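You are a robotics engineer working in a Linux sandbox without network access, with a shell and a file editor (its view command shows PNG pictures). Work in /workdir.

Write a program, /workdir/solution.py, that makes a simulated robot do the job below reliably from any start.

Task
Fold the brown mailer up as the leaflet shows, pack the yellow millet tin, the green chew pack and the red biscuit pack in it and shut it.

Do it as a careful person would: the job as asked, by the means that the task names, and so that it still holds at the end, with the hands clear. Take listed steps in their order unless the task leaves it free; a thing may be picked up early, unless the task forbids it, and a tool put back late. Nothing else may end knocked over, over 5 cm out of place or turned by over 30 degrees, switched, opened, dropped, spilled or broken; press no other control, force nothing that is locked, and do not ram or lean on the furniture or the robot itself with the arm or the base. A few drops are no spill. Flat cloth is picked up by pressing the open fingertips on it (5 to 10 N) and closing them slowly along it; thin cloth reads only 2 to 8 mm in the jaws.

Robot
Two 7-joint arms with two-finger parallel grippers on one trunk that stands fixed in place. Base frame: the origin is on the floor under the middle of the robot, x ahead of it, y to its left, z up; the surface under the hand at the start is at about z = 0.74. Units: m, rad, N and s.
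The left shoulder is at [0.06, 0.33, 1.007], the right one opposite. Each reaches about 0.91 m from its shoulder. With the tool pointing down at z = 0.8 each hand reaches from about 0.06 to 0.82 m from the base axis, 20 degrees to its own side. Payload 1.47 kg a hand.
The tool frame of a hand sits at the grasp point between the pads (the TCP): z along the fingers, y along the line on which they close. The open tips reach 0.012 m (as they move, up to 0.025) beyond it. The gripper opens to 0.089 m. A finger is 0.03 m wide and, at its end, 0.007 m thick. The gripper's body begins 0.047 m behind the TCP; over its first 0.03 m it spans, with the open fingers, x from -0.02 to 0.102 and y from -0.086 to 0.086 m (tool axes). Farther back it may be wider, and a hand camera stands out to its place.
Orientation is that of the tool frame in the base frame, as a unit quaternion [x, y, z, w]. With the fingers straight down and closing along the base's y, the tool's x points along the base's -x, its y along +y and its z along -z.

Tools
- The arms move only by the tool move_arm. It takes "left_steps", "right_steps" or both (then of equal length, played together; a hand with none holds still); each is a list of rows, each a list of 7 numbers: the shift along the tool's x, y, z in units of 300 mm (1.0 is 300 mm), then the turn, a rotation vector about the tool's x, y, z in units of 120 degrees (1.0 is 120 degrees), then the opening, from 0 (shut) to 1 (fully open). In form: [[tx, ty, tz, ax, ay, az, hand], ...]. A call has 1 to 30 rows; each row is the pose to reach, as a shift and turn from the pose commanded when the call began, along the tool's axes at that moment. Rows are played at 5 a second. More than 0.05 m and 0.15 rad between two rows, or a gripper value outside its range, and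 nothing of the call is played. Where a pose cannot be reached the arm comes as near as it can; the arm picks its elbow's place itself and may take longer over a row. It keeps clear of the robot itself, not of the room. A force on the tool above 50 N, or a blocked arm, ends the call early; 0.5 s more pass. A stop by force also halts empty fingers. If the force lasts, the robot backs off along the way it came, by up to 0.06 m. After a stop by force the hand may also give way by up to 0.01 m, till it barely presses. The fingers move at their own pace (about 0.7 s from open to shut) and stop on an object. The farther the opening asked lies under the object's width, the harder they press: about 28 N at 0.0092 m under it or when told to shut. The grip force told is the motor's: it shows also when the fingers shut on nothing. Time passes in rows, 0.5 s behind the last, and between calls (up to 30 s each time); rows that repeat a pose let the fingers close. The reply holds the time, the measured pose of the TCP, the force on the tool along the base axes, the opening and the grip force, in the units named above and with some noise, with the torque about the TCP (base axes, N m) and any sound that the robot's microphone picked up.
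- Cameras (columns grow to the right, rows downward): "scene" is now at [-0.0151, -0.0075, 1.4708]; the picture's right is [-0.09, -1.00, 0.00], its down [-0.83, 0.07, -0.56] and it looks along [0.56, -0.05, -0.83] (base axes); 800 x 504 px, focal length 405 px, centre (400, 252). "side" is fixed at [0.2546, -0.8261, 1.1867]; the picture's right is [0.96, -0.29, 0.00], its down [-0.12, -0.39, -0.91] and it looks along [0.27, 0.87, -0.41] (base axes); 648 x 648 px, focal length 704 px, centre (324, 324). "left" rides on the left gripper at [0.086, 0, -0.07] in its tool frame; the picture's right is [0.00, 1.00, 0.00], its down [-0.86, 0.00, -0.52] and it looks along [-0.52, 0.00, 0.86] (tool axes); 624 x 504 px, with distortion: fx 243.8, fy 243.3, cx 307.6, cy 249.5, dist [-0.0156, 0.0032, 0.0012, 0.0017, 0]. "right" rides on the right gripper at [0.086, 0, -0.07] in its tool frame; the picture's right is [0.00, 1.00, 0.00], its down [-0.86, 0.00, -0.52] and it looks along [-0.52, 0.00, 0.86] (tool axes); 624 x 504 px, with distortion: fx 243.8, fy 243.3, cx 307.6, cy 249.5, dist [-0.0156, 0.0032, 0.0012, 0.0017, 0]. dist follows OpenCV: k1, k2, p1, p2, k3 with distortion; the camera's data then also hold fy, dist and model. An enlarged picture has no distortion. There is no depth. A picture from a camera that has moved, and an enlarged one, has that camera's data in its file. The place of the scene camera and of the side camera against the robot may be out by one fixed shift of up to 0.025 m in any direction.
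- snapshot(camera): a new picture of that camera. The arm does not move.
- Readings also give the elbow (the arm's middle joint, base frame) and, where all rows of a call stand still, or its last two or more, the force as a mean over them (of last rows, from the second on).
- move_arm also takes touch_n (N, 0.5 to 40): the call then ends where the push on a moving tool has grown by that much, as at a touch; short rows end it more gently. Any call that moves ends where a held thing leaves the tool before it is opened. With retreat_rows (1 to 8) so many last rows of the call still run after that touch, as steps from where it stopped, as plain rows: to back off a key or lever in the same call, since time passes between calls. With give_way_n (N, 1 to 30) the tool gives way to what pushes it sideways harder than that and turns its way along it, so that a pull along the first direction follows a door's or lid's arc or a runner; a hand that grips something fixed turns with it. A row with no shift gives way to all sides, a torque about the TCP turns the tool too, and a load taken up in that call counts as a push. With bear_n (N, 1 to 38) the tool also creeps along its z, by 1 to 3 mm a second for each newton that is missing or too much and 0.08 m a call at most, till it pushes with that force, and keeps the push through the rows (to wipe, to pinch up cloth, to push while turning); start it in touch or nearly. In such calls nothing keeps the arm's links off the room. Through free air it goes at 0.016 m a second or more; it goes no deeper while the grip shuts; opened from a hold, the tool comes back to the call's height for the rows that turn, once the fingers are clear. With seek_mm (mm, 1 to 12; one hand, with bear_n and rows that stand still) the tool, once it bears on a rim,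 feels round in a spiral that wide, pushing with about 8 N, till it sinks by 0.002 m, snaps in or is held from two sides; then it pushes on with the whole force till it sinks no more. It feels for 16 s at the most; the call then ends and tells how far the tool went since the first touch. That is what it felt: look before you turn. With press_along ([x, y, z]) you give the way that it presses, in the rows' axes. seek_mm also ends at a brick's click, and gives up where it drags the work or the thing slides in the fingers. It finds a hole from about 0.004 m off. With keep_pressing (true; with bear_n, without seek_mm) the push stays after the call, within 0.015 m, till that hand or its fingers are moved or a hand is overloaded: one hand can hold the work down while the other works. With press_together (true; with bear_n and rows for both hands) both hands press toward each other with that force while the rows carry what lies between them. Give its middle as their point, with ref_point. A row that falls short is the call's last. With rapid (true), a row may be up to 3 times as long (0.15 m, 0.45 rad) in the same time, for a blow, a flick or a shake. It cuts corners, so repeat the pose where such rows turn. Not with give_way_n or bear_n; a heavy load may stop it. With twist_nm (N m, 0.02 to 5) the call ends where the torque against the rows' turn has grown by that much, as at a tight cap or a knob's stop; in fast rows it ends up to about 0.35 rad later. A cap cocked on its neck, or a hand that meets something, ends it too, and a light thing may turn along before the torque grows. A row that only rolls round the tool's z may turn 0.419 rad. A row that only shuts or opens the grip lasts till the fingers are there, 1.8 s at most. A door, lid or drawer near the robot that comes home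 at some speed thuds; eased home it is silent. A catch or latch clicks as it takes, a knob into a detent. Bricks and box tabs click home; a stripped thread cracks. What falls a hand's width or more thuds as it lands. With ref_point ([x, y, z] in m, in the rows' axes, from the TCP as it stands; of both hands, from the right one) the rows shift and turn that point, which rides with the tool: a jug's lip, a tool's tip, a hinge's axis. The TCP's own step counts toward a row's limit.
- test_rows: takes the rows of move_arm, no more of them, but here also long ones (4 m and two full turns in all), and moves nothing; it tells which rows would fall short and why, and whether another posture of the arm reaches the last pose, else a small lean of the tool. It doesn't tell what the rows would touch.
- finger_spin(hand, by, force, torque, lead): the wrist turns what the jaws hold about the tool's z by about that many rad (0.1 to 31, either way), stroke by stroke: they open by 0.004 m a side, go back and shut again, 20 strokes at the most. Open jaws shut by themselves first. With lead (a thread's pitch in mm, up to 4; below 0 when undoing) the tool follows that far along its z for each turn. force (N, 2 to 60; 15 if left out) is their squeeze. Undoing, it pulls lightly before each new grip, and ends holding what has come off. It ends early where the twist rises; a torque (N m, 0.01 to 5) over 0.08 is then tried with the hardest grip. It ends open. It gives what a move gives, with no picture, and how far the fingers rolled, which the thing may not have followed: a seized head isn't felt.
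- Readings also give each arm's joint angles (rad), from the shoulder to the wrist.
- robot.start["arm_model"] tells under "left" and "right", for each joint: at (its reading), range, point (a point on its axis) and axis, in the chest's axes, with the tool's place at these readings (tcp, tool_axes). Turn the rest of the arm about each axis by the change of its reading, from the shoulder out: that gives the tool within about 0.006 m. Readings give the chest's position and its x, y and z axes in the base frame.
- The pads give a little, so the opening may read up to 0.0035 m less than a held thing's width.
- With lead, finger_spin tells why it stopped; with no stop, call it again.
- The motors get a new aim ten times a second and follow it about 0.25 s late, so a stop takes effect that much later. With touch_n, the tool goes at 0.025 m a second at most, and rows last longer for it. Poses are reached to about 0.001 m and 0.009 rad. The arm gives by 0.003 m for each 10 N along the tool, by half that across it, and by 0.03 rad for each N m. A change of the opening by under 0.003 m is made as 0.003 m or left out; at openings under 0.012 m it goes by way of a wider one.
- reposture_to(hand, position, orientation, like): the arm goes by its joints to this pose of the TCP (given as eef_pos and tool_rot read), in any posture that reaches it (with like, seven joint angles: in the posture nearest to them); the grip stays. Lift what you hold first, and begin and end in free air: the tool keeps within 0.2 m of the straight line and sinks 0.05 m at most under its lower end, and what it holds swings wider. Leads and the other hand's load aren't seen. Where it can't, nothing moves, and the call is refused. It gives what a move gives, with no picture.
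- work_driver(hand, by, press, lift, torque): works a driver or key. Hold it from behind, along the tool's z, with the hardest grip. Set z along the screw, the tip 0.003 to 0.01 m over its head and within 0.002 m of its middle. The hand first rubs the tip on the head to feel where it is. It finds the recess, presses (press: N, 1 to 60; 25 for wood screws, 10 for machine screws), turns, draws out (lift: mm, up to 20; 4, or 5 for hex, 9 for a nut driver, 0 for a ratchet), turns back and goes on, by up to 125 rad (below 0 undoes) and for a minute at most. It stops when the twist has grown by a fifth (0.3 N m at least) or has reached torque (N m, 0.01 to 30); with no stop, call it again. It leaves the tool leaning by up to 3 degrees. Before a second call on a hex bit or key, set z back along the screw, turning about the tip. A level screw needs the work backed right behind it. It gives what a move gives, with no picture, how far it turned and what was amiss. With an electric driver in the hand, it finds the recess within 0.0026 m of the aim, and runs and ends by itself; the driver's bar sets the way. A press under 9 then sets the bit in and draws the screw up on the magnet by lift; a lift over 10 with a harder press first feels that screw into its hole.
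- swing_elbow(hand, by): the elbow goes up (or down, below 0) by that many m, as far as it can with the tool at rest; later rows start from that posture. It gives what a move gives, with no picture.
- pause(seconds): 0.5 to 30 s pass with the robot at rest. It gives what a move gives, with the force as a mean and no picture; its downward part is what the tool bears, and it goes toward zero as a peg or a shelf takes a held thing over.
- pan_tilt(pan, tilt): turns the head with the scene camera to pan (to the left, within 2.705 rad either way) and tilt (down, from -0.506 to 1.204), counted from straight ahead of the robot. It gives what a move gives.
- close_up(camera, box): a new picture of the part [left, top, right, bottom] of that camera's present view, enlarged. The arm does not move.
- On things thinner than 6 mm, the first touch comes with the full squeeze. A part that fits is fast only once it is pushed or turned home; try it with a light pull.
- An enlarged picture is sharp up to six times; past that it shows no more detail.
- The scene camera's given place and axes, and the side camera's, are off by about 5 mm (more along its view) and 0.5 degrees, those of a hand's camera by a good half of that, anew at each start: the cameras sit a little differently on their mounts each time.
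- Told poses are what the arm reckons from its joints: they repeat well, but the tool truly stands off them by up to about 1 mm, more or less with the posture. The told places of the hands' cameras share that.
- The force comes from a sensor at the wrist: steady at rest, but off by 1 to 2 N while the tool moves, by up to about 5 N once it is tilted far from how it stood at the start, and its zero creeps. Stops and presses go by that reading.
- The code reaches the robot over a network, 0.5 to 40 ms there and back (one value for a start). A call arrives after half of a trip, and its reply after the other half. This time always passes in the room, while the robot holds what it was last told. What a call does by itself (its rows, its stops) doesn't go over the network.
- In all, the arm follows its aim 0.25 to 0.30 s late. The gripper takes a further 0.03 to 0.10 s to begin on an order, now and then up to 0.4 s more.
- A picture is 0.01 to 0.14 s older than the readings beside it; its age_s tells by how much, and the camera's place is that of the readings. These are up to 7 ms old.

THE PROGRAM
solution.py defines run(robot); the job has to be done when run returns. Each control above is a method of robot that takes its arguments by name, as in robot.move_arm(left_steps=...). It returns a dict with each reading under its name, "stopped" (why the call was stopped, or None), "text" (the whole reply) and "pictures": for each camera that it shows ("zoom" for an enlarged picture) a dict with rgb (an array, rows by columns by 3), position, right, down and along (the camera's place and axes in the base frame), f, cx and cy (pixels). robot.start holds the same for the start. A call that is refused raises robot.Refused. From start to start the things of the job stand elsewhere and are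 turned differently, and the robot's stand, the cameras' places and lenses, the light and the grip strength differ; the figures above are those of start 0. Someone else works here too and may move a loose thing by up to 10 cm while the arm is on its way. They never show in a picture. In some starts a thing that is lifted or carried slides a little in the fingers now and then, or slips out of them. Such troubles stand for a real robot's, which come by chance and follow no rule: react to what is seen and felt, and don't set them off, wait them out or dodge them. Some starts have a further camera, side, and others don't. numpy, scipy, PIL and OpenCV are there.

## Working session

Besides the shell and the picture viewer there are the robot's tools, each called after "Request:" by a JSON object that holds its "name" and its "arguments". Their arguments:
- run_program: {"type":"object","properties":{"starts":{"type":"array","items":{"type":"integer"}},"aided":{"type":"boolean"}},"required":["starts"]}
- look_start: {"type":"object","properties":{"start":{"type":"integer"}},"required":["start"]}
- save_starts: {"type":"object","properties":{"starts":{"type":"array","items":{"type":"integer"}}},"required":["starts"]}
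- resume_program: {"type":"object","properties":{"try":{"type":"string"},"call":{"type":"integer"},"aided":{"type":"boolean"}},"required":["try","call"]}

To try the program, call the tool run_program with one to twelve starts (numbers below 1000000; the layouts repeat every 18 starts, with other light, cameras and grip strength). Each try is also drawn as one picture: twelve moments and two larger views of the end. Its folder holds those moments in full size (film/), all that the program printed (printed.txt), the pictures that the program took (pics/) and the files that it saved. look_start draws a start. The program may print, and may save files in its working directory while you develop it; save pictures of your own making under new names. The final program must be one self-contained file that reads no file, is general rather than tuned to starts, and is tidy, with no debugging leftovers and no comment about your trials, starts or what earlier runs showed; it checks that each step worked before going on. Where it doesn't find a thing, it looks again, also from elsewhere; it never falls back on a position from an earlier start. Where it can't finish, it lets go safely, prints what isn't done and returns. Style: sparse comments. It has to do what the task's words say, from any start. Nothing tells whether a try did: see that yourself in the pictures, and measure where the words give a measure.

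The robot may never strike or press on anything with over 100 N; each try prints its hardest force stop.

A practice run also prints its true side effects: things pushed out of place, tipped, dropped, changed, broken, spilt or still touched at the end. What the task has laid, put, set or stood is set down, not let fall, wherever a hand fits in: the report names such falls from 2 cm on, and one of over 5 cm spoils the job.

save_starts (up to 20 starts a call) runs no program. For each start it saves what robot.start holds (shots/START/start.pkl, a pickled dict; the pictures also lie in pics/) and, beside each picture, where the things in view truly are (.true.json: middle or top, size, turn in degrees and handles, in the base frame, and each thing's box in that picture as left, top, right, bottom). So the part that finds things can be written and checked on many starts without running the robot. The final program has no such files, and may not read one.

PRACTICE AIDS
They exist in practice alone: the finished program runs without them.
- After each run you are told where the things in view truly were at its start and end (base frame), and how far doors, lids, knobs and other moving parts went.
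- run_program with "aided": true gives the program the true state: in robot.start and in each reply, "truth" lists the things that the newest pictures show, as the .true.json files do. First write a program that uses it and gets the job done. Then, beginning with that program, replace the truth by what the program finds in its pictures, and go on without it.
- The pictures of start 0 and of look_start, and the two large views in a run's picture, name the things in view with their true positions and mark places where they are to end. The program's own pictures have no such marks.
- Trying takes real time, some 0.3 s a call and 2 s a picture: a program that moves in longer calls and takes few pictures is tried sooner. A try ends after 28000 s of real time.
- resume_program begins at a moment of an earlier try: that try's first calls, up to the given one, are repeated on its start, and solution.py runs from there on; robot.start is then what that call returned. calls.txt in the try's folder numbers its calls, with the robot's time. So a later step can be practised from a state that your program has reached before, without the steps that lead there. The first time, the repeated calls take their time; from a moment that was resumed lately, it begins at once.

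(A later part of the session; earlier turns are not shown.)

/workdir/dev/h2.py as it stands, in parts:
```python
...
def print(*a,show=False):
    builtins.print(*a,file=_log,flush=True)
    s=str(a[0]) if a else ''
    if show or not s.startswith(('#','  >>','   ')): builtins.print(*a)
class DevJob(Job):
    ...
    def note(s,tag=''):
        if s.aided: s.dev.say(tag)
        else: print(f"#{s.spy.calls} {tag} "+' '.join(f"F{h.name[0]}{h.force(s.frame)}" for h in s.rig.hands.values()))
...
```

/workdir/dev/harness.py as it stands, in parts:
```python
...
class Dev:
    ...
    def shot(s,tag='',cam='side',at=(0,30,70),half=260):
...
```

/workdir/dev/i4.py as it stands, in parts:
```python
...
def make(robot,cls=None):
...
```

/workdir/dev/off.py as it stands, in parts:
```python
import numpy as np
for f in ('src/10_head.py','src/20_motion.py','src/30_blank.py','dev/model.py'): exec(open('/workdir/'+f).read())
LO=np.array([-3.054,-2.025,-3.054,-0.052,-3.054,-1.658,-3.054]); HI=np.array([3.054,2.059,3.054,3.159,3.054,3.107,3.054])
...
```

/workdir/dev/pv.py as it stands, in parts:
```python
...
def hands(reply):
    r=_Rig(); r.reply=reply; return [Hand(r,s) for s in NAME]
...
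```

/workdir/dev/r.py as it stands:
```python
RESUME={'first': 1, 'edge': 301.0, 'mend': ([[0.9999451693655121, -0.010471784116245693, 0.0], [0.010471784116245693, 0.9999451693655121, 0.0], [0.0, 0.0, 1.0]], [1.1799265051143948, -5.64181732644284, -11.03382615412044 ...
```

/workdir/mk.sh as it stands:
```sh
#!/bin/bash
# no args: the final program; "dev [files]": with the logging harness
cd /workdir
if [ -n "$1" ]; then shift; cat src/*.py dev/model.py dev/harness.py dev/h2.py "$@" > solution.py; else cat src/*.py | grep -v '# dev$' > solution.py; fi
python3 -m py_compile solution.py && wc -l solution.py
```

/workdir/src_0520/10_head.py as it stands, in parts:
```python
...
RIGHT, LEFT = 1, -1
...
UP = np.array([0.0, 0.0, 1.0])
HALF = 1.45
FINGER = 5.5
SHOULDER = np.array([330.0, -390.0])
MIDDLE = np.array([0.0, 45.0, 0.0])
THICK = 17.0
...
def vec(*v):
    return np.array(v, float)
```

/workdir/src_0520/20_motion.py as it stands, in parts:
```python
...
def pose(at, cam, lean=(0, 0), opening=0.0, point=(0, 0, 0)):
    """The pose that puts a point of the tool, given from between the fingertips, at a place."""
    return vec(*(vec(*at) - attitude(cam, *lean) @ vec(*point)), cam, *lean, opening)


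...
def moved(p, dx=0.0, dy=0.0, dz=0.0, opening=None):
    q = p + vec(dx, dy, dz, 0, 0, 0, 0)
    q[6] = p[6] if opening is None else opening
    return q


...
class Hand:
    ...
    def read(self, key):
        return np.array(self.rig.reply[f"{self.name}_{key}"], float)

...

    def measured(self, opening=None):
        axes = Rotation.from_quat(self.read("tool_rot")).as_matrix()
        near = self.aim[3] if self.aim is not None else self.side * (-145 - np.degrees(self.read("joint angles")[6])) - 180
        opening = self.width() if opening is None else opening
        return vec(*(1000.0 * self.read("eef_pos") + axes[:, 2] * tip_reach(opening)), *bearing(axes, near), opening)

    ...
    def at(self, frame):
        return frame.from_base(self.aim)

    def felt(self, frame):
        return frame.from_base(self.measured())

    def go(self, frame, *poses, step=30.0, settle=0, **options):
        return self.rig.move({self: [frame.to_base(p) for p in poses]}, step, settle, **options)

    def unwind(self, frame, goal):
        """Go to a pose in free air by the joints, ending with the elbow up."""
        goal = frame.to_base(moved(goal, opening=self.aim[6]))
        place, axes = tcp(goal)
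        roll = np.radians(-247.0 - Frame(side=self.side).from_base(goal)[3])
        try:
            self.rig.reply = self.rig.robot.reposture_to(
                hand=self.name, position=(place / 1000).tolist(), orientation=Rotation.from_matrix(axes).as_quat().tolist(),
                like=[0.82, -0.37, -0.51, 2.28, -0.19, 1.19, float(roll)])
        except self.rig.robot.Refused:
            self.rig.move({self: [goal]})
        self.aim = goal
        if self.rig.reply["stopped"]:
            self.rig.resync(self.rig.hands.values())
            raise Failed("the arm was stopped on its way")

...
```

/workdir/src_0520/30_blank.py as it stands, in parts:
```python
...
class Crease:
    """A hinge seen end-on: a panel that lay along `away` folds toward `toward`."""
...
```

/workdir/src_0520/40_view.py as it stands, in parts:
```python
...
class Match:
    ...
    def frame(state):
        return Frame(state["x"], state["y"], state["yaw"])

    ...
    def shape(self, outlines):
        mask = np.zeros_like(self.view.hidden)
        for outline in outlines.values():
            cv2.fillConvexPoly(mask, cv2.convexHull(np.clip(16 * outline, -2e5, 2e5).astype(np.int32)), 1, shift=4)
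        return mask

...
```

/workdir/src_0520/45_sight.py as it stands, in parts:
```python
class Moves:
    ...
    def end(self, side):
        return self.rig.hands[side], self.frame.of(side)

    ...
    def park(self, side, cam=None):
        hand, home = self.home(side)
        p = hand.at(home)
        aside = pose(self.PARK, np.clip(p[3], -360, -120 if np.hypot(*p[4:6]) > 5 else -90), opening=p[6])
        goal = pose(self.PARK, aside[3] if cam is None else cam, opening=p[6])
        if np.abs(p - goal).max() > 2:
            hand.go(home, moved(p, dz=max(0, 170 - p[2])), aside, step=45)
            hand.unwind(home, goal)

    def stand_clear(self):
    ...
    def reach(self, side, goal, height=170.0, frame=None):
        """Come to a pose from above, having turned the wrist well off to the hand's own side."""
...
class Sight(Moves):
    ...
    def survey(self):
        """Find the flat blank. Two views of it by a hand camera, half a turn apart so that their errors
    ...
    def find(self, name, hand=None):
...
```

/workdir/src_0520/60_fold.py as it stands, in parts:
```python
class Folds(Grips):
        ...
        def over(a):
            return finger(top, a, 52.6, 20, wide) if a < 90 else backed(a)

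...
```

View /workdir/runs/070_start306/film.png

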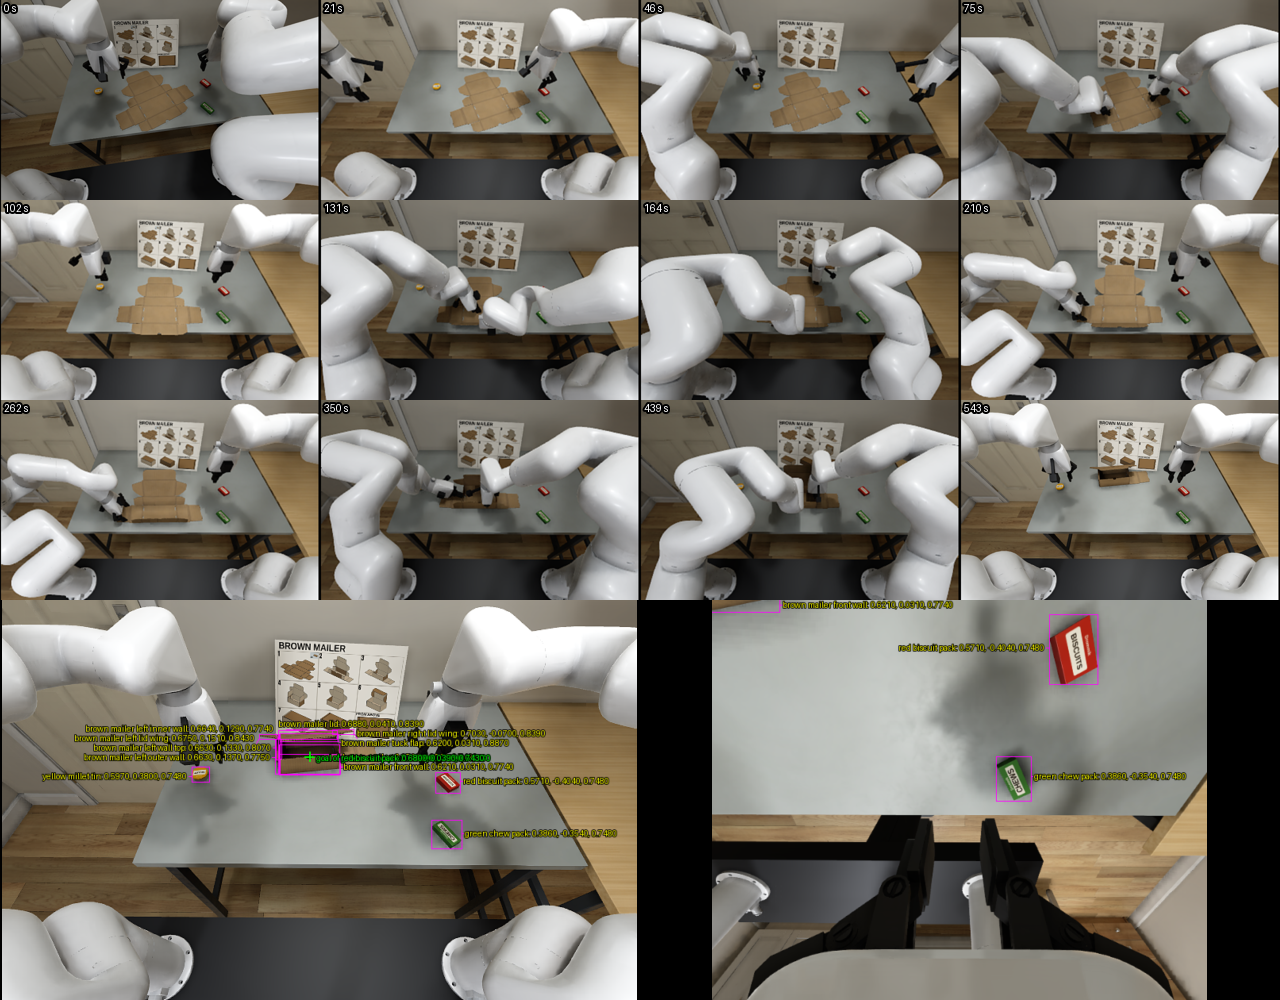

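```bash
cd /workdir; python3 - <<'E'
import re
def sub(f,a,b):
    t=open(f).read(); assert t.count(a)==1,(f,a,t.count(a)); open(f,'w').write(t.replace(a,b))
sub('src/10_head.py','MIDDLE = np','POSTURE = [0.82, -0.37, -0.51, 2.28, -0.19, 1.19]\nMIDDLE = np')
sub('src/20_motion.py','like=[0.82, -0.37, -0.51, 2.28, -0.19, 1.19, float(roll)])','like=[*POSTURE, float(roll)])')
sub('src/20_motion.py','''    def measured(self, opening=None):''','''    def twisted(self):
        return np.abs(self.read("joint angles")[:6] - POSTURE).max() > 1.2

    def measured(self, opening=None):''')
sub('src/45_sight.py','''        if np.abs(p - goal).max() > 2:
            hand.go(home, moved(p, dz=max(0, 170 - p[2])), aside, step=45)
            hand.unwind(home, goal)
''','''        if np.abs(p - goal).max() < 2:
            return
        hand.go(home, moved(p, dz=max(0, 170 - p[2])), aside, step=45)
        if hand.twisted():
            # The hand swings wide while the wrist turns over.
            with suppress(Failed):
                hand.go(home, moved(aside, 140, -45, 50), step=45)
            hand.unwind(home, moved(goal, 140, -45, 50))
            hand.go(home, goal, step=45)
        else:
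            hand.unwind(home, goal)
''')
E
cat > dev/i5.py <<'E'
_steps=DevJob.steps; DevJob.steps=lambda s:list(_steps(s))[:4]
_of=DevJob.overfold
def of(self,side,sense):
    if sense>0: return _of(self,side,sense)
    hand, f = self.end(side); away = vec(0, sense, 0)
    def finger(a, x=-35.0, r=56.0):
        return pose(Crease((x, sense * 56.3, HALF), away).at(a, r, HALF) + FINGER * away, -360, (12, 0))
    first=self.state['front']-18
    self.reach(side, finger(first, r=91),170)
    for r in (66,61,56):
        hand.go(f,finger(first,r=r),step=14,settle=1); self.note(f'r{r}')
    for a in np.arange(first+5,125,6):
        hand.go(f,finger(a),step=14,settle=1); self.note(f'a{a:.0f}')
        if 40<a<60: self.dev.shot(f'a{a:.0f}','side',at=(-35,-90,40),half=110)
    raise SystemExit
DevJob.overfold=of
E
python3 dev/res.py 070_start304 3; ./mk.sh dev dev/r.py dev/i5.py; ls runs/070_start304/pics | head -5
```

```text
#BEGIN 3 140 creasing the long walls 
1751 solution.py
000_left.json
000_left.png
000_right.json
000_right.png
000_scene.json
```

Request:
{"name": "resume_program", "arguments": {"try": "070_start304", "call": 140, "aided": true}}

```text
start 304: the program ran to its end; ended at 287 s after 43 calls; force stops 0; side effects: treat mailer left inner is still touched; treat mailer front is still touched; picture: runs/073_start304/film.png
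truly, at the start (base frame, m): brown mailer middle [0.572, 0.004, 0.741], turned -102.0 degrees; yellow millet tin middle [0.634, 0.356, 0.748], turned -116.0 degrees; brown mailer inside top [0.576, 0.003, 0.743], turned -102.0 degrees; green chew pack middle [0.595, -0.295, 0.748], turned -119.0 degrees; red biscuit pack middle [0.776, -0.224, 0.748], turned 151.0 degrees; brown mailer right inner wall middle [0.53, -0.195, 0.741], turned to 0.0 degrees (shut 90.0, open 0.0); brown mailer right wall top middle [0.537, -0.16, 0.741], turned to 0.0 degrees (shut 90.0, open 0.0); brown mailer right back ear middle [0.634, -0.132, 0.741], turned to 0.0 degrees (shut 90.0, open 0.0); brown mailer right outer wall middle [0.545, -0.125, 0.741], turned to -0.0 degrees (shut 90.0, open 0.0); brown mailer right lid wing middle [0.723, -0.142, 0.741], turned to 0.0 degrees (shut 90.0, open 0.0); brown mailer right front ear middle [0.461, -0.095, 0.741], turned to -0.0 degrees (shut 90.0, open 0.0); brown mailer left front ear middle [0.511, 0.14, 0.741], turned to -0.0 degrees (shut 90.0, open 0.0); brown mailer back wall middle [0.66, -0.015, 0.741], turned to -0.0 degrees (shut 90.0, open 0.0); brown mailer front wall middle [0.485, 0.022, 0.741], turned to 0.0 degrees (shut 90.0, open 0.0); brown mailer lid middle [0.746, -0.033, 0.741], turned to -0.0 degrees (shut 90.0, open 0.0); brown mailer left outer wall middle [0.6, 0.132, 0.741], turned to -0.0 degrees (shut 90.0, open 0.0)
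truly, at the end (base frame, m): brown mailer middle [0.479, -0.04, 0.742], turned -89.0 degrees; yellow millet tin middle [0.634, 0.356, 0.748], turned -116.0 degrees; brown mailer inside top [0.483, -0.04, 0.743], turned -89.0 degrees; green chew pack middle [0.601, -0.339, 0.748], turned -119.0 degrees; red biscuit pack middle [0.479, -0.339, 0.748], turned 151.0 degrees; brown mailer left inner wall middle [0.476, 0.164, 0.741], turned to 0.6 degrees (shut 90.0, open 0.0); brown mailer left wall top middle [0.477, 0.128, 0.741], turned to -0.0 degrees (shut 90.0, open 0.0); brown mailer front wall middle [0.441, -0.041, 0.769], turned to 122.5 degrees (shut 90.0, open 0.0); brown mailer left outer wall middle [0.477, 0.092, 0.742], turned to -0.8 degrees (shut 90.0, open 0.0); brown mailer left front ear middle [0.438, 0.079, 0.769], turned to 0.0 degrees (shut 90.0, open 0.0); brown mailer left back ear middle [0.541, 0.081, 0.773], turned to -1.7 degrees (shut 90.0, open 0.0); brown mailer back wall middle [0.543, -0.039, 0.774], turned to 77.8 degrees (shut 90.0, open 0.0); brown mailer lid middle [0.56, -0.039, 0.86], turned to 1.3 degrees (shut 90.0, open 0.0); brown mailer left lid wing middle [0.558, 0.073, 0.861], turned to 0.0 degrees (shut 90.0, open 0.0); brown mailer right front ear middle [0.442, -0.161, 0.768], turned to 0.0 degrees (shut 90.0, open 0.0); brown mailer right outer wall middle [0.482, -0.171, 0.742], turned to 0.3 degrees (shut 90.0, open 0.0)
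truly, parts that move: brown mailer right inner wall turns from 90 (shut) to 0 (open) degrees: 0 at the start, 0 to 0 on the way, -0 at the end; brown mailer right wall top turns from 90 (shut) to 0 (open) degrees: 0 at the start, 0 to 0.4 on the way, 0.3 at the end; brown mailer right back ear turns from 90 (shut) to 0 (open) degrees: 0 at the start, -13.8 to 0 on the way, -1.7 at the end; brown mailer right outer wall turns from 90 (shut) to 0 (open) degrees: -0 at the start, -0 to 0.3 on the way, 0.3 at the end; brown mailer right lid wing turns from 90 (shut) to 0 (open) degrees: 0 at the start, -1.4 to 8.2 on the way, 1.5 at the end; brown mailer right front ear turns from 90 (shut) to 0 (open) degrees: -0 at the start, -0 to -0 on the way, 0 at the end; brown mailer left front ear turns from 90 (shut) to 0 (open) degrees: -0 at the start, -0 to -0 on the way, 0 at the end; brown mailer back wall turns from 90 (shut) to 0 (open) degrees: -0 at the start, -0 to 143.5 on the way, 77.8 at the end
3@1
```

```bash
cd /workdir; cut -c1-200 runs/073_start304/log.txt | tail -28; ls runs/073_start304 | head -30
```

```text
#1 CHECK d[-1.2  3.9]/-0.6 front=46 back=44
#BEGIN 3 1 creasing the long walls {'first': 3, 'edge': 400.0, 'mend': ([[0.9999984769132877, -0.0017453283658987056, 0.0], [0.0017453283658987056, 0.9999984769132877, 0.0], [0.0, 0.0, 1.0]], [-3.2990
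#8 look v0 0.89 at 477,-41,-89 err[ 1.  -1.9]/0.3  | back=45 front=48
#10 122 d[-0.9  1.9]/-0.2 lid=6 Rwing=7 Fr[0.7 0.9 0.8] Fl[-0.3 -2.2 21.3]
#12 over 142 d[-1.1  1.4]/-0.5 back=138 LbE=-3 RbE=-3 lid=1 Rwing=1 Fr[0.3 4.5 4.3] Fl[-0.4 -1.4 20.2]
#13 over 148 d[-1.1  1.4]/-0.5 back=141 LbE=-8 RbE=-8 Fr[0.7 5.1 8.2] Fl[-0.4 -1.6 20.2]
#14 over 153 d[-1.1  1.4]/-0.5 back=144 LbE=-14 RbE=-14 Fr[ 1.4  4.9 11.3] Fl[-0.3 -1.6 20.1]
#16 free d[-0.8  0.7]/-0.7 back=78 LbE=-2 RbE=-2 Fl[-0.1 -1.6 20. ]
#19 look v1 0.98 at 477,-41,-90 err[ 0.3 -0.2]/0.0  | back=78 front=45
#21 r66 d[-0.4  0.2]/0.1  Fl[ 0.7 -2.6 21.1]
#22 r61 d[-0.4  0.2]/0.1  Fl[ 0.6 -2.5 21.1]
#23 r56 d[-0.4  0.6]/0.1 front=50 Fr[ 0.3 -1.9  0.7] Fl[ 0.6 -2.6 21.2]
#24 a32 d[-0.6  0.6]/0.1 front=53 Fr[ 0.2 -0.7 -0.9] Fl[ 0.7 -2.5 21. ]
#25 a38 d[-0.6  0.8]/0.2 front=57 Fr[ 0.1 -0.9 -0.7] Fl[ 0.6 -2.5 21.1]
#26 a44 d[-0.6  0.8]/0.2 front=60 Fr[-0.1 -1.7 -0.4] Fl[ 0.8 -2.5 21. ]
#29 a50 d[-0.6  0.8]/0.2 front=64 Fr[ 0.1 -1.5 -0.1] Fl[ 0.8 -2.3 21.1]
#31 a56 d[-0.6  0.8]/0.2 front=69 Fr[ 0.6 -1.7 -0.8] Fl[ 0.7 -2.3 20.9]
#33 a62 d[-0.6  0.8]/0.2 front=73 Fr[ 0.2 -1.7 -1.3] Fl[ 0.8 -2.4 21. ]
#34 a68 d[-0.6  0.8]/0.2 front=78 Louter=-1 Fr[ 0.4 -1.3 -1. ] Fl[ 0.9 -1.3 19.9]
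#35 a74 d[-0.6  0.8]/0.2 tilt1 front=82 Fr[ 0.1 -2.2 -1. ] Fl[ 0.9 -1.4 20.1]
#36 a80 d[-0.6  0.8]/0.2 tilt1 front=87 Linner=1 Fr[-0.  -2.4 -1.1] Fl[ 0.8 -1.1 20. ]
#37 a86 d[-0.6  1.2]/0.2 tilt1 front=92 Fr[-0.3 -2.6 -1.1] Fl[ 1.  -1.  19.9]
#38 a92 d[-0.6  1.6]/0.5 tilt1 front=97 Fr[-0.6 -3.  -1. ] Fl[ 0.9 -1.  19.9]
#39 a98 d[-0.6  1.6]/0.5 tilt1 front=102 Fr[ 0.2 -2.9 -0.7] Fl[ 1.1 -0.9 19.9]
#40 a104 d[-0.6  2.4]/0.5 tilt1 front=108 Fr[-0.1 -3.4 -1.3] Fl[ 1.1 -0.8 19.8]
#41 a110 d[-0.6  2.4]/0.5 front=112 Fr[-0.1 -2.9 -0.4] Fl[ 1.2 -0.7 19.6]
#42 a116 d[-0.6  2.4]/0.5 front=117 Fr[-0. -3.  0.] Fl[ 1.  -0.6 19.8]
#43 a122 d[-0.6  2.4]/0.5 front=122 Fr[ 0.3 -2.9  0.3] Fl[ 1.2 -0.7 19.8]
calls.txt
film
film.png
log.txt
pics
printed.txt
shots.png
solution.py
v000.jpg
v001.jpg
views.pkl
```

View /workdir/runs/073_start304/shots.png

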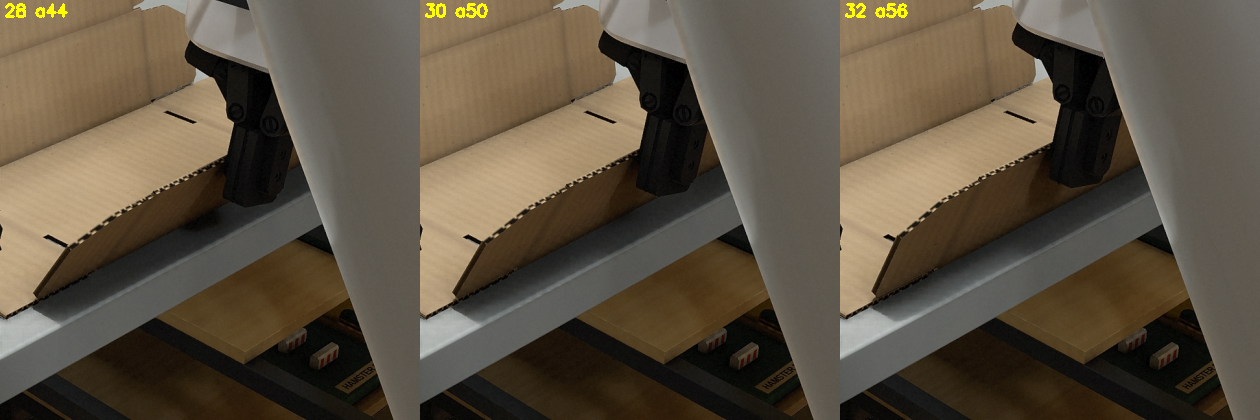

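```bash
cd /workdir; cat > dev/i5.py <<'E'
_steps=DevJob.steps; DevJob.steps=lambda s:list(_steps(s))[:4]
_of=DevJob.overfold
def of(self,side,sense):
    if sense>0: return _of(self,side,sense)
    away = vec(0, sense, 0); cr=Crease((-35, sense * 56.3, HALF), away)
    def finger(a, r=56.0):
        return pose(cr.at(a, r, HALF) + FINGER * away, -360, (12, 0))
    def edge(a,gap=0):
        return pose(cr.at(a, 66, HALF) + (13+gap) * away-20*UP, -360, (12, 0))
    for kind,d in VAR:
        self.frame=self.spy.frame(); hand, f = self.end(side); w=self.spy.ang['front']
        if kind=='old':
            first=w-18+d
            self.reach(side, finger(first, r=91),90)
            hand.go(f,*(finger(a) for a in np.linspace(first,85,11)),step=14,settle=1)
        else:
            first=w-5+d
            self.reach(side, edge(first,20),90)
            hand.go(f,edge(first,6),*(edge(a) for a in np.linspace(first,90,11)),step=7,settle=1)
        self.note(f'{kind} {d} w={w:.0f}')
        hand.go(f,moved(hand.at(f),0,-75,0),step=14,settle=2); self.note('   off')
    raise SystemExit
DevJob.overfold=of
VAR=[('old',-2),('new',0),('old',-4),('new',-4),('old',2),('new',4),('old',-7),('new',0),('old',0),('old',-2)]
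E
./mk.sh dev dev/r.py dev/i5.py
```

```text
1759 solution.py
```

Request:
{"name": "resume_program", "arguments": {"try": "070_start304", "call": 140, "aided": true}}

```text
start 304: the program ran to its end; ended at 340 s after 48 calls; force stops 0; side effects: treat mailer left inner is still touched; picture: runs/074_start304/film.png
truly, at the start (base frame, m): brown mailer middle [0.572, 0.004, 0.741], turned -102.0 degrees; yellow millet tin middle [0.634, 0.356, 0.748], turned -116.0 degrees; brown mailer inside top [0.576, 0.003, 0.743], turned -102.0 degrees; green chew pack middle [0.595, -0.295, 0.748], turned -119.0 degrees; red biscuit pack middle [0.776, -0.224, 0.748], turned 151.0 degrees; brown mailer right inner wall middle [0.53, -0.195, 0.741], turned to 0.0 degrees (shut 90.0, open 0.0); brown mailer right wall top middle [0.537, -0.16, 0.741], turned to 0.0 degrees (shut 90.0, open 0.0); brown mailer right back ear middle [0.634, -0.132, 0.741], turned to 0.0 degrees (shut 90.0, open 0.0); brown mailer right outer wall middle [0.545, -0.125, 0.741], turned to -0.0 degrees (shut 90.0, open 0.0); brown mailer right lid wing middle [0.723, -0.142, 0.741], turned to 0.0 degrees (shut 90.0, open 0.0); brown mailer right front ear middle [0.461, -0.095, 0.741], turned to -0.0 degrees (shut 90.0, open 0.0); brown mailer left front ear middle [0.511, 0.14, 0.741], turned to -0.0 degrees (shut 90.0, open 0.0); brown mailer back wall middle [0.66, -0.015, 0.741], turned to -0.0 degrees (shut 90.0, open 0.0); brown mailer front wall middle [0.485, 0.022, 0.741], turned to 0.0 degrees (shut 90.0, open 0.0); brown mailer lid middle [0.746, -0.033, 0.741], turned to -0.0 degrees (shut 90.0, open 0.0); brown mailer left outer wall middle [0.6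, 0.132, 0.741], turned to -0.0 degrees (shut 90.0, open 0.0)
truly, at the end (base frame, m): brown mailer middle [0.48, -0.04, 0.742], turned -89.0 degrees; yellow millet tin middle [0.634, 0.356, 0.748], turned -116.0 degrees; brown mailer inside top [0.484, -0.04, 0.743], turned -89.0 degrees; green chew pack middle [0.601, -0.339, 0.748], turned -119.0 degrees; red biscuit pack middle [0.479, -0.339, 0.748], turned 151.0 degrees; brown mailer left inner wall middle [0.476, 0.163, 0.741], turned to 0.6 degrees (shut 90.0, open 0.0); brown mailer left wall top middle [0.477, 0.128, 0.741], turned to -0.0 degrees (shut 90.0, open 0.0); brown mailer left outer wall middle [0.478, 0.091, 0.742], turned to -0.7 degrees (shut 90.0, open 0.0); brown mailer front wall middle [0.403, -0.042, 0.767], turned to 51.1 degrees (shut 90.0, open 0.0); brown mailer left front ear middle [0.401, 0.078, 0.767], turned to 0.0 degrees (shut 90.0, open 0.0); brown mailer left back ear middle [0.542, 0.081, 0.773], turned to -1.6 degrees (shut 90.0, open 0.0); brown mailer left lid wing middle [0.56, 0.073, 0.86], turned to 0.0 degrees (shut 90.0, open 0.0); brown mailer right front ear middle [0.406, -0.162, 0.766], turned to 0.0 degrees (shut 90.0, open 0.0); brown mailer back wall middle [0.544, -0.039, 0.774], turned to 77.2 degrees (shut 90.0, open 0.0); brown mailer right outer wall middle [0.483, -0.172, 0.742], turned to 0.4 degrees (shut 90.0, open 0.0); brown mailer lid middle [0.562, -0.039, 0.86], turned to 1.2 degrees (shut 90.0, open 0.0)
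truly, parts that move: brown mailer right inner wall turns from 90 (shut) to 0 (open) degrees: 0 at the start, 0 to 0 on the way, -0 at the end; brown mailer right wall top turns from 90 (shut) to 0 (open) degrees: 0 at the start, 0 to 0.3 on the way, 0.3 at the end; brown mailer right back ear turns from 90 (shut) to 0 (open) degrees: 0 at the start, -13.8 to 0 on the way, -1.7 at the end; brown mailer right outer wall turns from 90 (shut) to 0 (open) degrees: -0 at the start, -0 to 0.5 on the way, 0.4 at the end; brown mailer right lid wing turns from 90 (shut) to 0 (open) degrees: 0 at the start, 0 to 6.4 on the way, 1.5 at the end; brown mailer right front ear turns from 90 (shut) to 0 (open) degrees: -0 at the start, -0 to -0 on the way, 0 at the end; brown mailer left front ear turns from 90 (shut) to 0 (open) degrees: -0 at the start, -0 to -0 on the way, 0 at the end; brown mailer back wall turns from 90 (shut) to 0 (open) degrees: -0 at the start, -0 to 143.5 on the way, 77.2 at the end
3@1
```

```bash
cd /workdir; cut -c1-200 runs/074_start304/log.txt | tail -24
```

```text
#12 over 148 d[-1.   0.7]/-0.7 back=141 LbE=-8 RbE=-8 Fr[0.  5.3 8.3] Fl[ 0.5 -1.4 18.2]
#13 over 153 d[-1.   0.7]/-0.7 back=144 LbE=-14 RbE=-14 Fr[ 0.5  3.8 12.4] Fl[ 0.5 -1.3 18. ]
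#15 free d[-0.8  0.3]/-0.7 back=78 LbE=-2 RbE=-2 Fl[ 0.4 -1.5 18.1]
#18 look v1 0.98 at 477,-41,-90 err[0.5 0.1]/-0.2  | back=78 front=45
#20 old -2 w=46 d[-0.3  1.9]/0.5 tilt1 front=90 Louter=-1 Linner=1 Fr[-0.1 -2.6 -0.4] Fl[ 0.6 -1.1 18. ]
#21    off d[-0.3  1.9]/0.5 front=47 Fl[ 0.7 -1.2 18. ]
#23 new 0 w=47 d[0. 0.]/0.0 front=90 Louter=-0 Fr[-0.8 -2.3  0.8] Fl[ 0.8 -1.1 18.1]
#24    off d[0. 0.]/0.0 front=48 Fl[ 0.6 -1.1 18. ]
#26 old -4 w=48 d[0.  0.8]/0.0 front=92 Louter=-2 Fr[-0.  -2.5 -0.9] Fl[ 0.5 -1.3 18.6]
#27    off d[0.  0.8]/0.0 front=49 Louter=-1 Fl[ 0.7 -0.9 17.9]
#29 new -4 w=49 d[0. 0.]/0.0 front=90 Fr[-0.7 -2.4  0.3] Fl[ 0.7 -1.  17.9]
#30    off d[0. 0.]/0.0 front=49 Fl[ 0.8 -0.9 17.9]
#32 old 2 w=49 d[0.  0.4]/0.2 front=92 Louter=-3 Ltop=1 Fr[-0.8 -2.7 -0.9] Fl[ 0.9 -0.8 17.8]
#33    off d[0.  0.4]/0.2 front=50 Louter=-1 Ltop=-0 Fl[ 0.7 -0.8 17.7]
#35 new 4 w=50 d[0. 0.]/0.0 front=90 Fr[-0.3 -2.4 -0.2] Fl[ 0.8 -0.8 17.7]
#36    off d[0. 0.]/0.0 front=50 Fl[ 0.5 -0.8 17.6]
#38 old -7 w=50 d[0. 0.]/0.0 front=92 Louter=-2 Fr[-1.2 -2.9 -1.4] Fl[ 0.7 -0.9 17.7]
#39    off d[0. 0.]/0.0 front=50 Louter=-1 Fl[ 0.7 -0.9 17.8]
#41 new 0 w=50 d[0. 0.]/0.0 front=90 Fr[-1.1 -1.8 -0.4] Fl[ 0.6 -0.9 18. ]
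#42    off d[0. 0.]/0.0 front=50 Fl[ 0.7 -0.7 17.7]
#44 old 0 w=50 d[0. 0.]/0.0 front=92 Fr[-0.2 -2.9 -1.3] Fl[ 0.8 -0.7 17.7]
#45    off d[0. 0.]/0.0 front=51 Fl[ 0.7 -0.8 17.9]
#47 old -2 w=51 d[0.  0.4]/0.0 front=92 Fr[-0.2 -2.2 -1.2] Fl[ 0.7 -0.8 17.8]
#48    off d[0.  0.4]/0.0 front=51 Fl[ 0.6 -0.7 17.7]
```

```bash
cd /workdir; python3 - <<'E'
t=open('dev/i5.py').read()
t=t.replace("""    for kind,d in VAR:
        self.frame=self.spy.frame(); hand, f = self.end(side); w=self.spy.ang['front']
""","""    for kind,d,low in VAR:
        self.frame=self.spy.frame(); hand, f = self.end(side)
        inner=lambda a: pose(cr.at(a,55,-HALF)-FINGER*away+3*UP,-360,(12,0))
        self.reach(side,inner(70),90); hand.go(f,*(inner(a) for a in np.linspace(70,low,6)),step=10,settle=1); hand.go(f,moved(inner(low),dz=50),settle=1)
        self.frame=self.spy.frame(); hand, f = self.end(side); w=self.spy.ang['front']
""").replace("-20*UP","-16*UP").replace("first=w-5+d","first=w-10+d")
t=t[:t.index('VAR=')]+"VAR=[('new',0,38),('new',4,34),('new',-4,30),('new',3,25),('old',0,38),('old',0,34),('old',0,30)]\n"
open('dev/i5.py','w').write(t)
E
./mk.sh dev dev/r.py dev/i5.py
```

```text
1762 solution.py
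```

Request:
{"name": "resume_program", "arguments": {"try": "070_start304", "call": 140, "aided": true}}

```text
start 304: the program ran to its end; ended at 361 s after 60 calls; force stops 0; side effects: treat mailer left inner is still touched; picture: runs/075_start304/film.png
truly, at the start (base frame, m): brown mailer middle [0.572, 0.004, 0.741], turned -102.0 degrees; yellow millet tin middle [0.634, 0.356, 0.748], turned -116.0 degrees; brown mailer inside top [0.576, 0.003, 0.743], turned -102.0 degrees; green chew pack middle [0.595, -0.295, 0.748], turned -119.0 degrees; red biscuit pack middle [0.776, -0.224, 0.748], turned 151.0 degrees; brown mailer right inner wall middle [0.53, -0.195, 0.741], turned to 0.0 degrees (shut 90.0, open 0.0); brown mailer right wall top middle [0.537, -0.16, 0.741], turned to 0.0 degrees (shut 90.0, open 0.0); brown mailer right back ear middle [0.634, -0.132, 0.741], turned to 0.0 degrees (shut 90.0, open 0.0); brown mailer right outer wall middle [0.545, -0.125, 0.741], turned to -0.0 degrees (shut 90.0, open 0.0); brown mailer right lid wing middle [0.723, -0.142, 0.741], turned to 0.0 degrees (shut 90.0, open 0.0); brown mailer right front ear middle [0.461, -0.095, 0.741], turned to -0.0 degrees (shut 90.0, open 0.0); brown mailer left front ear middle [0.511, 0.14, 0.741], turned to -0.0 degrees (shut 90.0, open 0.0); brown mailer back wall middle [0.66, -0.015, 0.741], turned to -0.0 degrees (shut 90.0, open 0.0); brown mailer front wall middle [0.485, 0.022, 0.741], turned to 0.0 degrees (shut 90.0, open 0.0); brown mailer lid middle [0.746, -0.033, 0.741], turned to -0.0 degrees (shut 90.0, open 0.0); brown mailer left outer wall middle [0.6, 0.132, 0.741], turned to -0.0 degrees (shut 90.0, open 0.0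)
truly, at the end (base frame, m): brown mailer middle [0.48, -0.04, 0.742], turned -89.0 degrees; yellow millet tin middle [0.634, 0.356, 0.748], turned -116.0 degrees; brown mailer inside top [0.484, -0.04, 0.743], turned -89.0 degrees; green chew pack middle [0.601, -0.339, 0.748], turned -119.0 degrees; red biscuit pack middle [0.479, -0.339, 0.748], turned 151.0 degrees; brown mailer left inner wall middle [0.476, 0.163, 0.741], turned to 0.6 degrees (shut 90.0, open 0.0); brown mailer left wall top middle [0.477, 0.128, 0.741], turned to -0.0 degrees (shut 90.0, open 0.0); brown mailer left outer wall middle [0.478, 0.091, 0.742], turned to -0.7 degrees (shut 90.0, open 0.0); brown mailer front wall middle [0.403, -0.042, 0.767], turned to 50.6 degrees (shut 90.0, open 0.0); brown mailer left front ear middle [0.401, 0.078, 0.767], turned to 0.0 degrees (shut 90.0, open 0.0); brown mailer left back ear middle [0.542, 0.081, 0.773], turned to -0.5 degrees (shut 90.0, open 0.0); brown mailer left lid wing middle [0.562, 0.073, 0.86], turned to 0.0 degrees (shut 90.0, open 0.0); brown mailer right front ear middle [0.406, -0.162, 0.766], turned to 0.0 degrees (shut 90.0, open 0.0); brown mailer back wall middle [0.545, -0.039, 0.774], turned to 76.4 degrees (shut 90.0, open 0.0); brown mailer right outer wall middle [0.483, -0.172, 0.742], turned to 0.5 degrees (shut 90.0, open 0.0); brown mailer lid middle [0.564, -0.039, 0.86], turned to 1.2 degrees (shut 90.0, open 0.0)
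truly, parts that move: brown mailer right inner wall turns from 90 (shut) to 0 (open) degrees: 0 at the start, 0 to 0 on the way, -0 at the end; brown mailer right wall top turns from 90 (shut) to 0 (open) degrees: 0 at the start, 0 to 0.3 on the way, 0.3 at the end; brown mailer right back ear turns from 90 (shut) to 0 (open) degrees: 0 at the start, -12.7 to 0 on the way, -0.6 at the end; brown mailer right outer wall turns from 90 (shut) to 0 (open) degrees: -0 at the start, -0 to 0.5 on the way, 0.5 at the end; brown mailer right lid wing turns from 90 (shut) to 0 (open) degrees: 0 at the start, 0 to 6.5 on the way, 1.5 at the end; brown mailer right front ear turns from 90 (shut) to 0 (open) degrees: -0 at the start, -0 to -0 on the way, 0 at the end; brown mailer left front ear turns from 90 (shut) to 0 (open) degrees: -0 at the start, -0 to -0 on the way, 0 at the end; brown mailer back wall turns from 90 (shut) to 0 (open) degrees: -0 at the start, -0 to 143 on the way, 76.4 at the end
3@1
```

```bash
cd /workdir; cut -c1-200 runs/075_start304/log.txt | tail -17
```

```text
#13 over 153 d[-0.2 -1.1]/-0.2 back=143 LbE=-13 RbE=-13 Fr[ 0.9  4.1 11.8] Fl[-0.2 -1.5 17.8]
#15 free d[-0.4 -1.4]/-0.3 back=78 LbE=-1 RbE=-1 Fl[-0.4 -1.8 18.1]
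#18 look v1 0.97 at 477,-41,-90 err[0.5 0.1]/-0.1  | back=78 front=45
#23 new 0 w=38 d[0.1 1. ]/0.1 front=89 Fr[-0.9 -2.4  0.6] Fl[-0.  -1.6 17.9]
#24    off d[0.1 1. ]/0.1 front=47 Fl[-0.2 -1.6 18. ]
#29 new 4 w=36 d[0.1 0.1]/0.1 front=90 Fr[-0.3 -2.7 -0.1] Fl[ 0.1 -1.6 18.1]
#30    off d[0.1 0.1]/0.1 front=48 Fl[-0.  -1.5 17.9]
#35 new -4 w=36 d[0.  0.2]/0.0 front=90 Fr[-0.4 -2.4  0.4] Fl[ 1.1 -0.2 17.4]
#36    off d[0.  0.2]/0.0 front=48 Fl[ 1.  -0.4 17.7]
#41 new 3 w=37 d[0.  0.2]/0.0 front=90 Fr[-0.5 -2.1  1.3] Fl[ 1.  -0.3 17.4]
#42    off d[0.  0.2]/0.0 front=49 Fl[ 1.  -0.4 17.7]
#47 old 0 w=39 d[-0.1  0.8]/0.2 front=92 Louter=-2 Linner=2 Fr[-0.3 -2.7 -0.8] Fl[ 1.1 -0.  17.5]
#48    off d[-0.1  0.8]/0.2 front=50 Louter=-0 Fl[ 1.  -0.1 17.5]
#53 old 0 w=38 d[-0.2  0.8]/0.2 front=92 Louter=-2 Fr[-0.2 -2.9 -0.7] Fl[ 1.3  0.1 17.5]
#54    off d[-0.2  0.8]/0.2 front=50 back=77 Louter=-1 Fl[ 1.2  0.1 17.6]
#59 old 0 w=39 d[0.  0.4]/0.2 front=92 Louter=-2 Fr[-0.2 -2.6 -0.2] Fl[ 1.3 -0.  17.5]
#60    off d[0.  0.4]/0.2 front=51 Louter=-1 Fl[ 1.  -0.  17.4]
```

```bash
cd /workdir; python3 - <<'E'
import cv2,re,numpy as np
ims=[]
for r in ('070_start304','070_start309','070_start311','070_start310','070_start305','070_start303'):
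    t=open(f'runs/{r}/log.txt').read(); t=t[t.find('#BEGIN 3'):]
    v=re.findall(r'look v(\d+)',t)[1]
    im=cv2.imread(f'runs/{r}/v{int(v):03d}.jpg'); h,w=im.shape[:2]
    im=im[int(h*.3):int(h*.85),:int(w*.5)]; im=cv2.resize(im,(440,400)); im=((im/255.)**0.6*255).astype('u1'); cv2.putText(im,r[-3:],(5,20),0,0.7,(0,255,255),2); ims.append(im)
cv2.imwrite('/tmp/h.png',np.vstack([np.hstack(ims[:3]),np.hstack(ims[3:])]))
E
sed -n 140,162p runs/070_start304/calls.txt | cut -c1-200
```

```text
140 223.2 s close_up
141 227.9 s move_arm
142 229.5 s move_arm
143 230.6 s move_arm
144 231.6 s move_arm
145 231.6 s close_up
146 236.0 s move_arm
147 240.6 s move_arm
148 244.2 s move_arm
149 245.4 s move_arm
150 246.7 s move_arm
151 247.9 s move_arm
152 254.5 s move_arm
153 255.5 s move_arm
154 257.5 s move_arm
155 258.4 s reposture_to
156 258.4 s close_up
157 263.0 s move_arm
158 267.2 s move_arm
159 268.6 s move_arm
160 269.8 s move_arm
161 271.0 s move_arm
162 272.2 s move_arm
```

View /tmp/h.png

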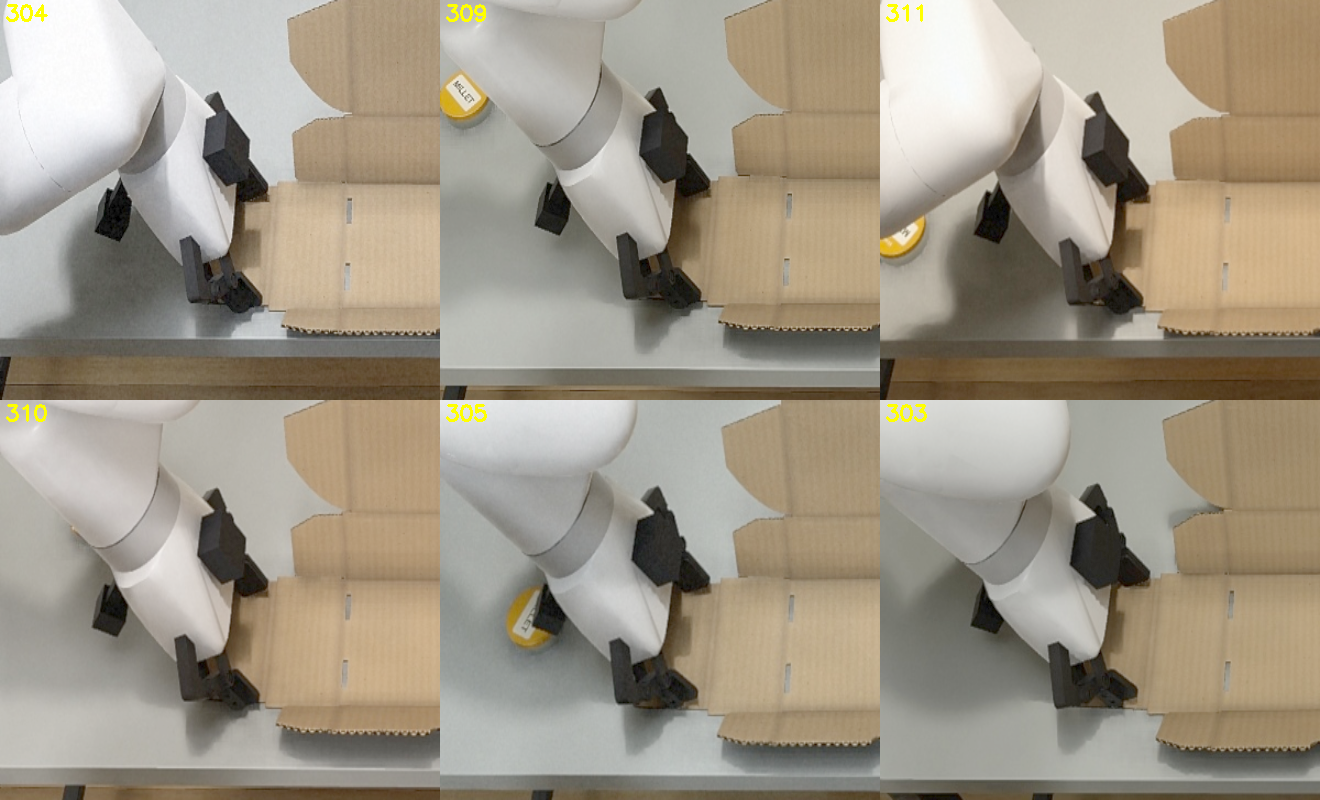

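```bash
cd /workdir; cat > dev/i6.py <<'E'
def run(robot):
    j=make(robot); j.survey(); j.frame=j.spy.frame(); j.state.update(j.spy.ang)
    away = vec(0, -1, 0); cr=Crease((-35, -56.3, HALF), away); hand,f=j.end(RIGHT); L=j.rig.hands[LEFT]
    def finger(a, r=56.0):
        return pose(cr.at(a, r, HALF) + FINGER * away, -360, (12, 0))
    def say(t):
        j.note(t); print('    ',L.read('ft_force')@f.axes,np.round(L.read('ft_torque')@f.axes*100),L.felt(f),hand.felt(f))
    say('start'); j.dev.shot('hold','side',at=(-195,0,20),half=110)
    A=np.linspace(24,122,18)
    for k in range(0,18,3):
        hand.go(f,*(finger(a) for a in A[k:k+3]),step=14); say(f'a{A[k+2]:.0f}')
    j.dev.shot('hold','side',at=(-195,0,20),half=110)
E
./mk.sh dev dev/r.py dev/i6.py
```

```text
1747 solution.py
```

Request:
{"name": "resume_program", "arguments": {"try": "070_start304", "call": 157, "aided": true}}

```text
start 304: the program ran to its end; ended at 274 s after 10 calls; force stops 0; side effects: treat mailer left inner is still touched; treat mailer front is still touched; picture: runs/076_start304/film.png
truly, at the start (base frame, m): brown mailer middle [0.572, 0.004, 0.741], turned -102.0 degrees; yellow millet tin middle [0.634, 0.356, 0.748], turned -116.0 degrees; brown mailer inside top [0.576, 0.003, 0.743], turned -102.0 degrees; green chew pack middle [0.595, -0.295, 0.748], turned -119.0 degrees; red biscuit pack middle [0.776, -0.224, 0.748], turned 151.0 degrees; brown mailer right inner wall middle [0.53, -0.195, 0.741], turned to 0.0 degrees (shut 90.0, open 0.0); brown mailer right wall top middle [0.537, -0.16, 0.741], turned to 0.0 degrees (shut 90.0, open 0.0); brown mailer right back ear middle [0.634, -0.132, 0.741], turned to 0.0 degrees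 (shut 90.0, open 0.0); brown mailer right outer wall middle [0.545, -0.125, 0.741], turned to -0.0 degrees (shut 90.0, open 0.0); brown mailer right lid wing middle [0.723, -0.142, 0.741], turned to 0.0 degrees (shut 90.0, open 0.0); brown mailer right front ear middle [0.461, -0.095, 0.741], turned to -0.0 degrees (shut 90.0, open 0.0); brown mailer left front ear middle [0.511, 0.14, 0.741], turned to -0.0 degrees (shut 90.0, open 0.0); brown mailer back wall middle [0.66, -0.015, 0.741], turned to -0.0 degrees (shut 90.0, open 0.0); brown mailer front wall middle [0.485, 0.022, 0.741], turned to 0.0 degrees (shut 90.0, open 0.0); brown mailer lid middle [0.746, -0.033, 0.741], turned to -0.0 degrees (shut 90.0, open 0.0); brown mailer left outer wall middle [0.6, 0.132, 0.741], turned to -0.0 degrees (shut 90.0, open 0.0)
truly, at the end (base frame, m): brown mailer middle [0.48, -0.04, 0.742], turned -89.0 degrees; yellow millet tin middle [0.634, 0.356, 0.748], turned -116.0 degrees; brown mailer inside top [0.484, -0.04, 0.743], turned -89.0 degrees; green chew pack middle [0.601, -0.339, 0.748], turned -119.0 degrees; red biscuit pack middle [0.479, -0.339, 0.748], turned 151.0 degrees; brown mailer left inner wall middle [0.476, 0.164, 0.741], turned to 0.7 degrees (shut 90.0, open 0.0); brown mailer left wall top middle [0.477, 0.128, 0.741], turned to -0.3 degrees (shut 90.0, open 0.0); brown mailer front wall middle [0.441, -0.041, 0.77], turned to 121.4 degrees (shut 90.0, open 0.0); brown mailer left outer wall middle [0.478, 0.092, 0.742], turned to -0.5 degrees (shut 90.0, open 0.0); brown mailer left front ear middle [0.438, 0.079, 0.769], turned to 0.0 degrees (shut 90.0, open 0.0); brown mailer left back ear middle [0.541, 0.082, 0.773], turned to -0.6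 degrees (shut 90.0, open 0.0); brown mailer back wall middle [0.544, -0.038, 0.774], turned to 77.4 degrees (shut 90.0, open 0.0); brown mailer lid middle [0.562, -0.038, 0.86], turned to 1.3 degrees (shut 90.0, open 0.0); brown mailer left lid wing middle [0.56, 0.073, 0.86], turned to 0.0 degrees (shut 90.0, open 0.0); brown mailer right front ear middle [0.443, -0.161, 0.768], turned to 0.0 degrees (shut 90.0, open 0.0); brown mailer right outer wall middle [0.483, -0.171, 0.742], turned to 0.3 degrees (shut 90.0, open 0.0)
truly, parts that move: brown mailer right inner wall turns from 90 (shut) to 0 (open) degrees: 0 at the start, 0 to 0 on the way, -0 at the end; brown mailer right wall top turns from 90 (shut) to 0 (open) degrees: 0 at the start, 0 to 0.3 on the way, 0.3 at the end; brown mailer right back ear turns from 90 (shut) to 0 (open) degrees: 0 at the start, -12.7 to 0 on the way, -0.6 at the end; brown mailer right outer wall turns from 90 (shut) to 0 (open) degrees: -0 at the start, -0 to 0.3 on the way, 0.3 at the end; brown mailer right lid wing turns from 90 (shut) to 0 (open) degrees: 0 at the start, 0 to 6.5 on the way, 1.5 at the end; brown mailer right front ear turns from 90 (shut) to 0 (open) degrees: -0 at the start, -0 to -0 on the way, 0 at the end; brown mailer left front ear turns from 90 (shut) to 0 (open) degrees: -0 at the start, -0 to -0 on the way, 0 at the end; brown mailer back wall turns from 90 (shut) to 0 (open) degrees: -0 at the start, -0 to 143 on the way, 77.4 at the end
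```

```bash
cd /workdir; cut -c1-200 runs/076_start304/log.txt | tail -17
```

```text
#1 start d[0. 0.]/0.0 front=46 back=78 lid=1
     [ 0.5 -2.6 20.8] [-20.  25.  -8.] [-183.3   -6.6    8.3  180.8  -24.6   -0.6   89.7] [ -36.4 -143.5   37.4 -360.6   12.    -0.3    0. ]
#4 a36 d[0.  0.4]/0.0 front=55 Fr[ 0.2 -1.5  0.6]
     [ 0.6 -2.4 20.7] [-21.  24.  -4.] [-183.3   -6.6    8.3  180.8  -24.6   -0.6   89.7] [ -35.5 -108.4   32.3 -360.    12.     0.1    0. ]
#5 a53 d[0.  0.4]/0.0 front=66 Fr[-1.2 -1.4 -0.5]
     [ 0.7 -2.5 20.7] [-19.  24.  -3.] [-183.3   -6.6    8.3  180.8  -24.6   -0.6   89.7] [ -35.6  -97.2   45.2 -359.9   12.    -0.     0. ]
#6 a70 d[0.  0.4]/0.0 Louter=-2 front=80 Fr[-0.  -1.9 -1.1]
     [ 0.6 -2.4 20.8] [-20.  24.  -3.] [-183.3   -6.5    8.3  180.8  -24.6   -0.6   89.7] [ -34.8  -82.6   53.  -360.1   12.     0.1    0. ]
#7 a87 d[0.  1.2]/0.4 Linner=1 front=93 Fr[ 0.2 -3.  -1.2]
     [ 0.8 -1.9 20.5] [-22.  23.  10.] [-183.4   -6.3    8.3  181.   -24.6   -0.7   89.7] [ -35.2  -66.9   56.  -360.    11.9    0.2    0. ]
#8 a105 d[-0.2  2.8]/0.7 tilt1 front=108 Fr[-0.5 -3.4 -1.3] Fl[ 0.6  1.  -0.3]
     [ 1.1 -1.6 20.5] [-22.  23.  24.] [-183.3   -5.9    8.1  181.4  -24.6   -0.9   89.7] [ -35.7  -49.8   55.4 -359.9   12.     0.3    0. ]
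#9 a122 d[-0.2  2.8]/0.7 front=121 Fr[-0.3 -3.3  0.3] Fl[ 0.5  1.1 -0.6]
     [ 1.  -1.5 20.2] [-21.  20.  25.] [-183.3   -5.8    8.1  181.4  -24.6   -0.9   89.7] [ -36.   -35.    49.8 -359.9   12.     0.3    0. ]
```

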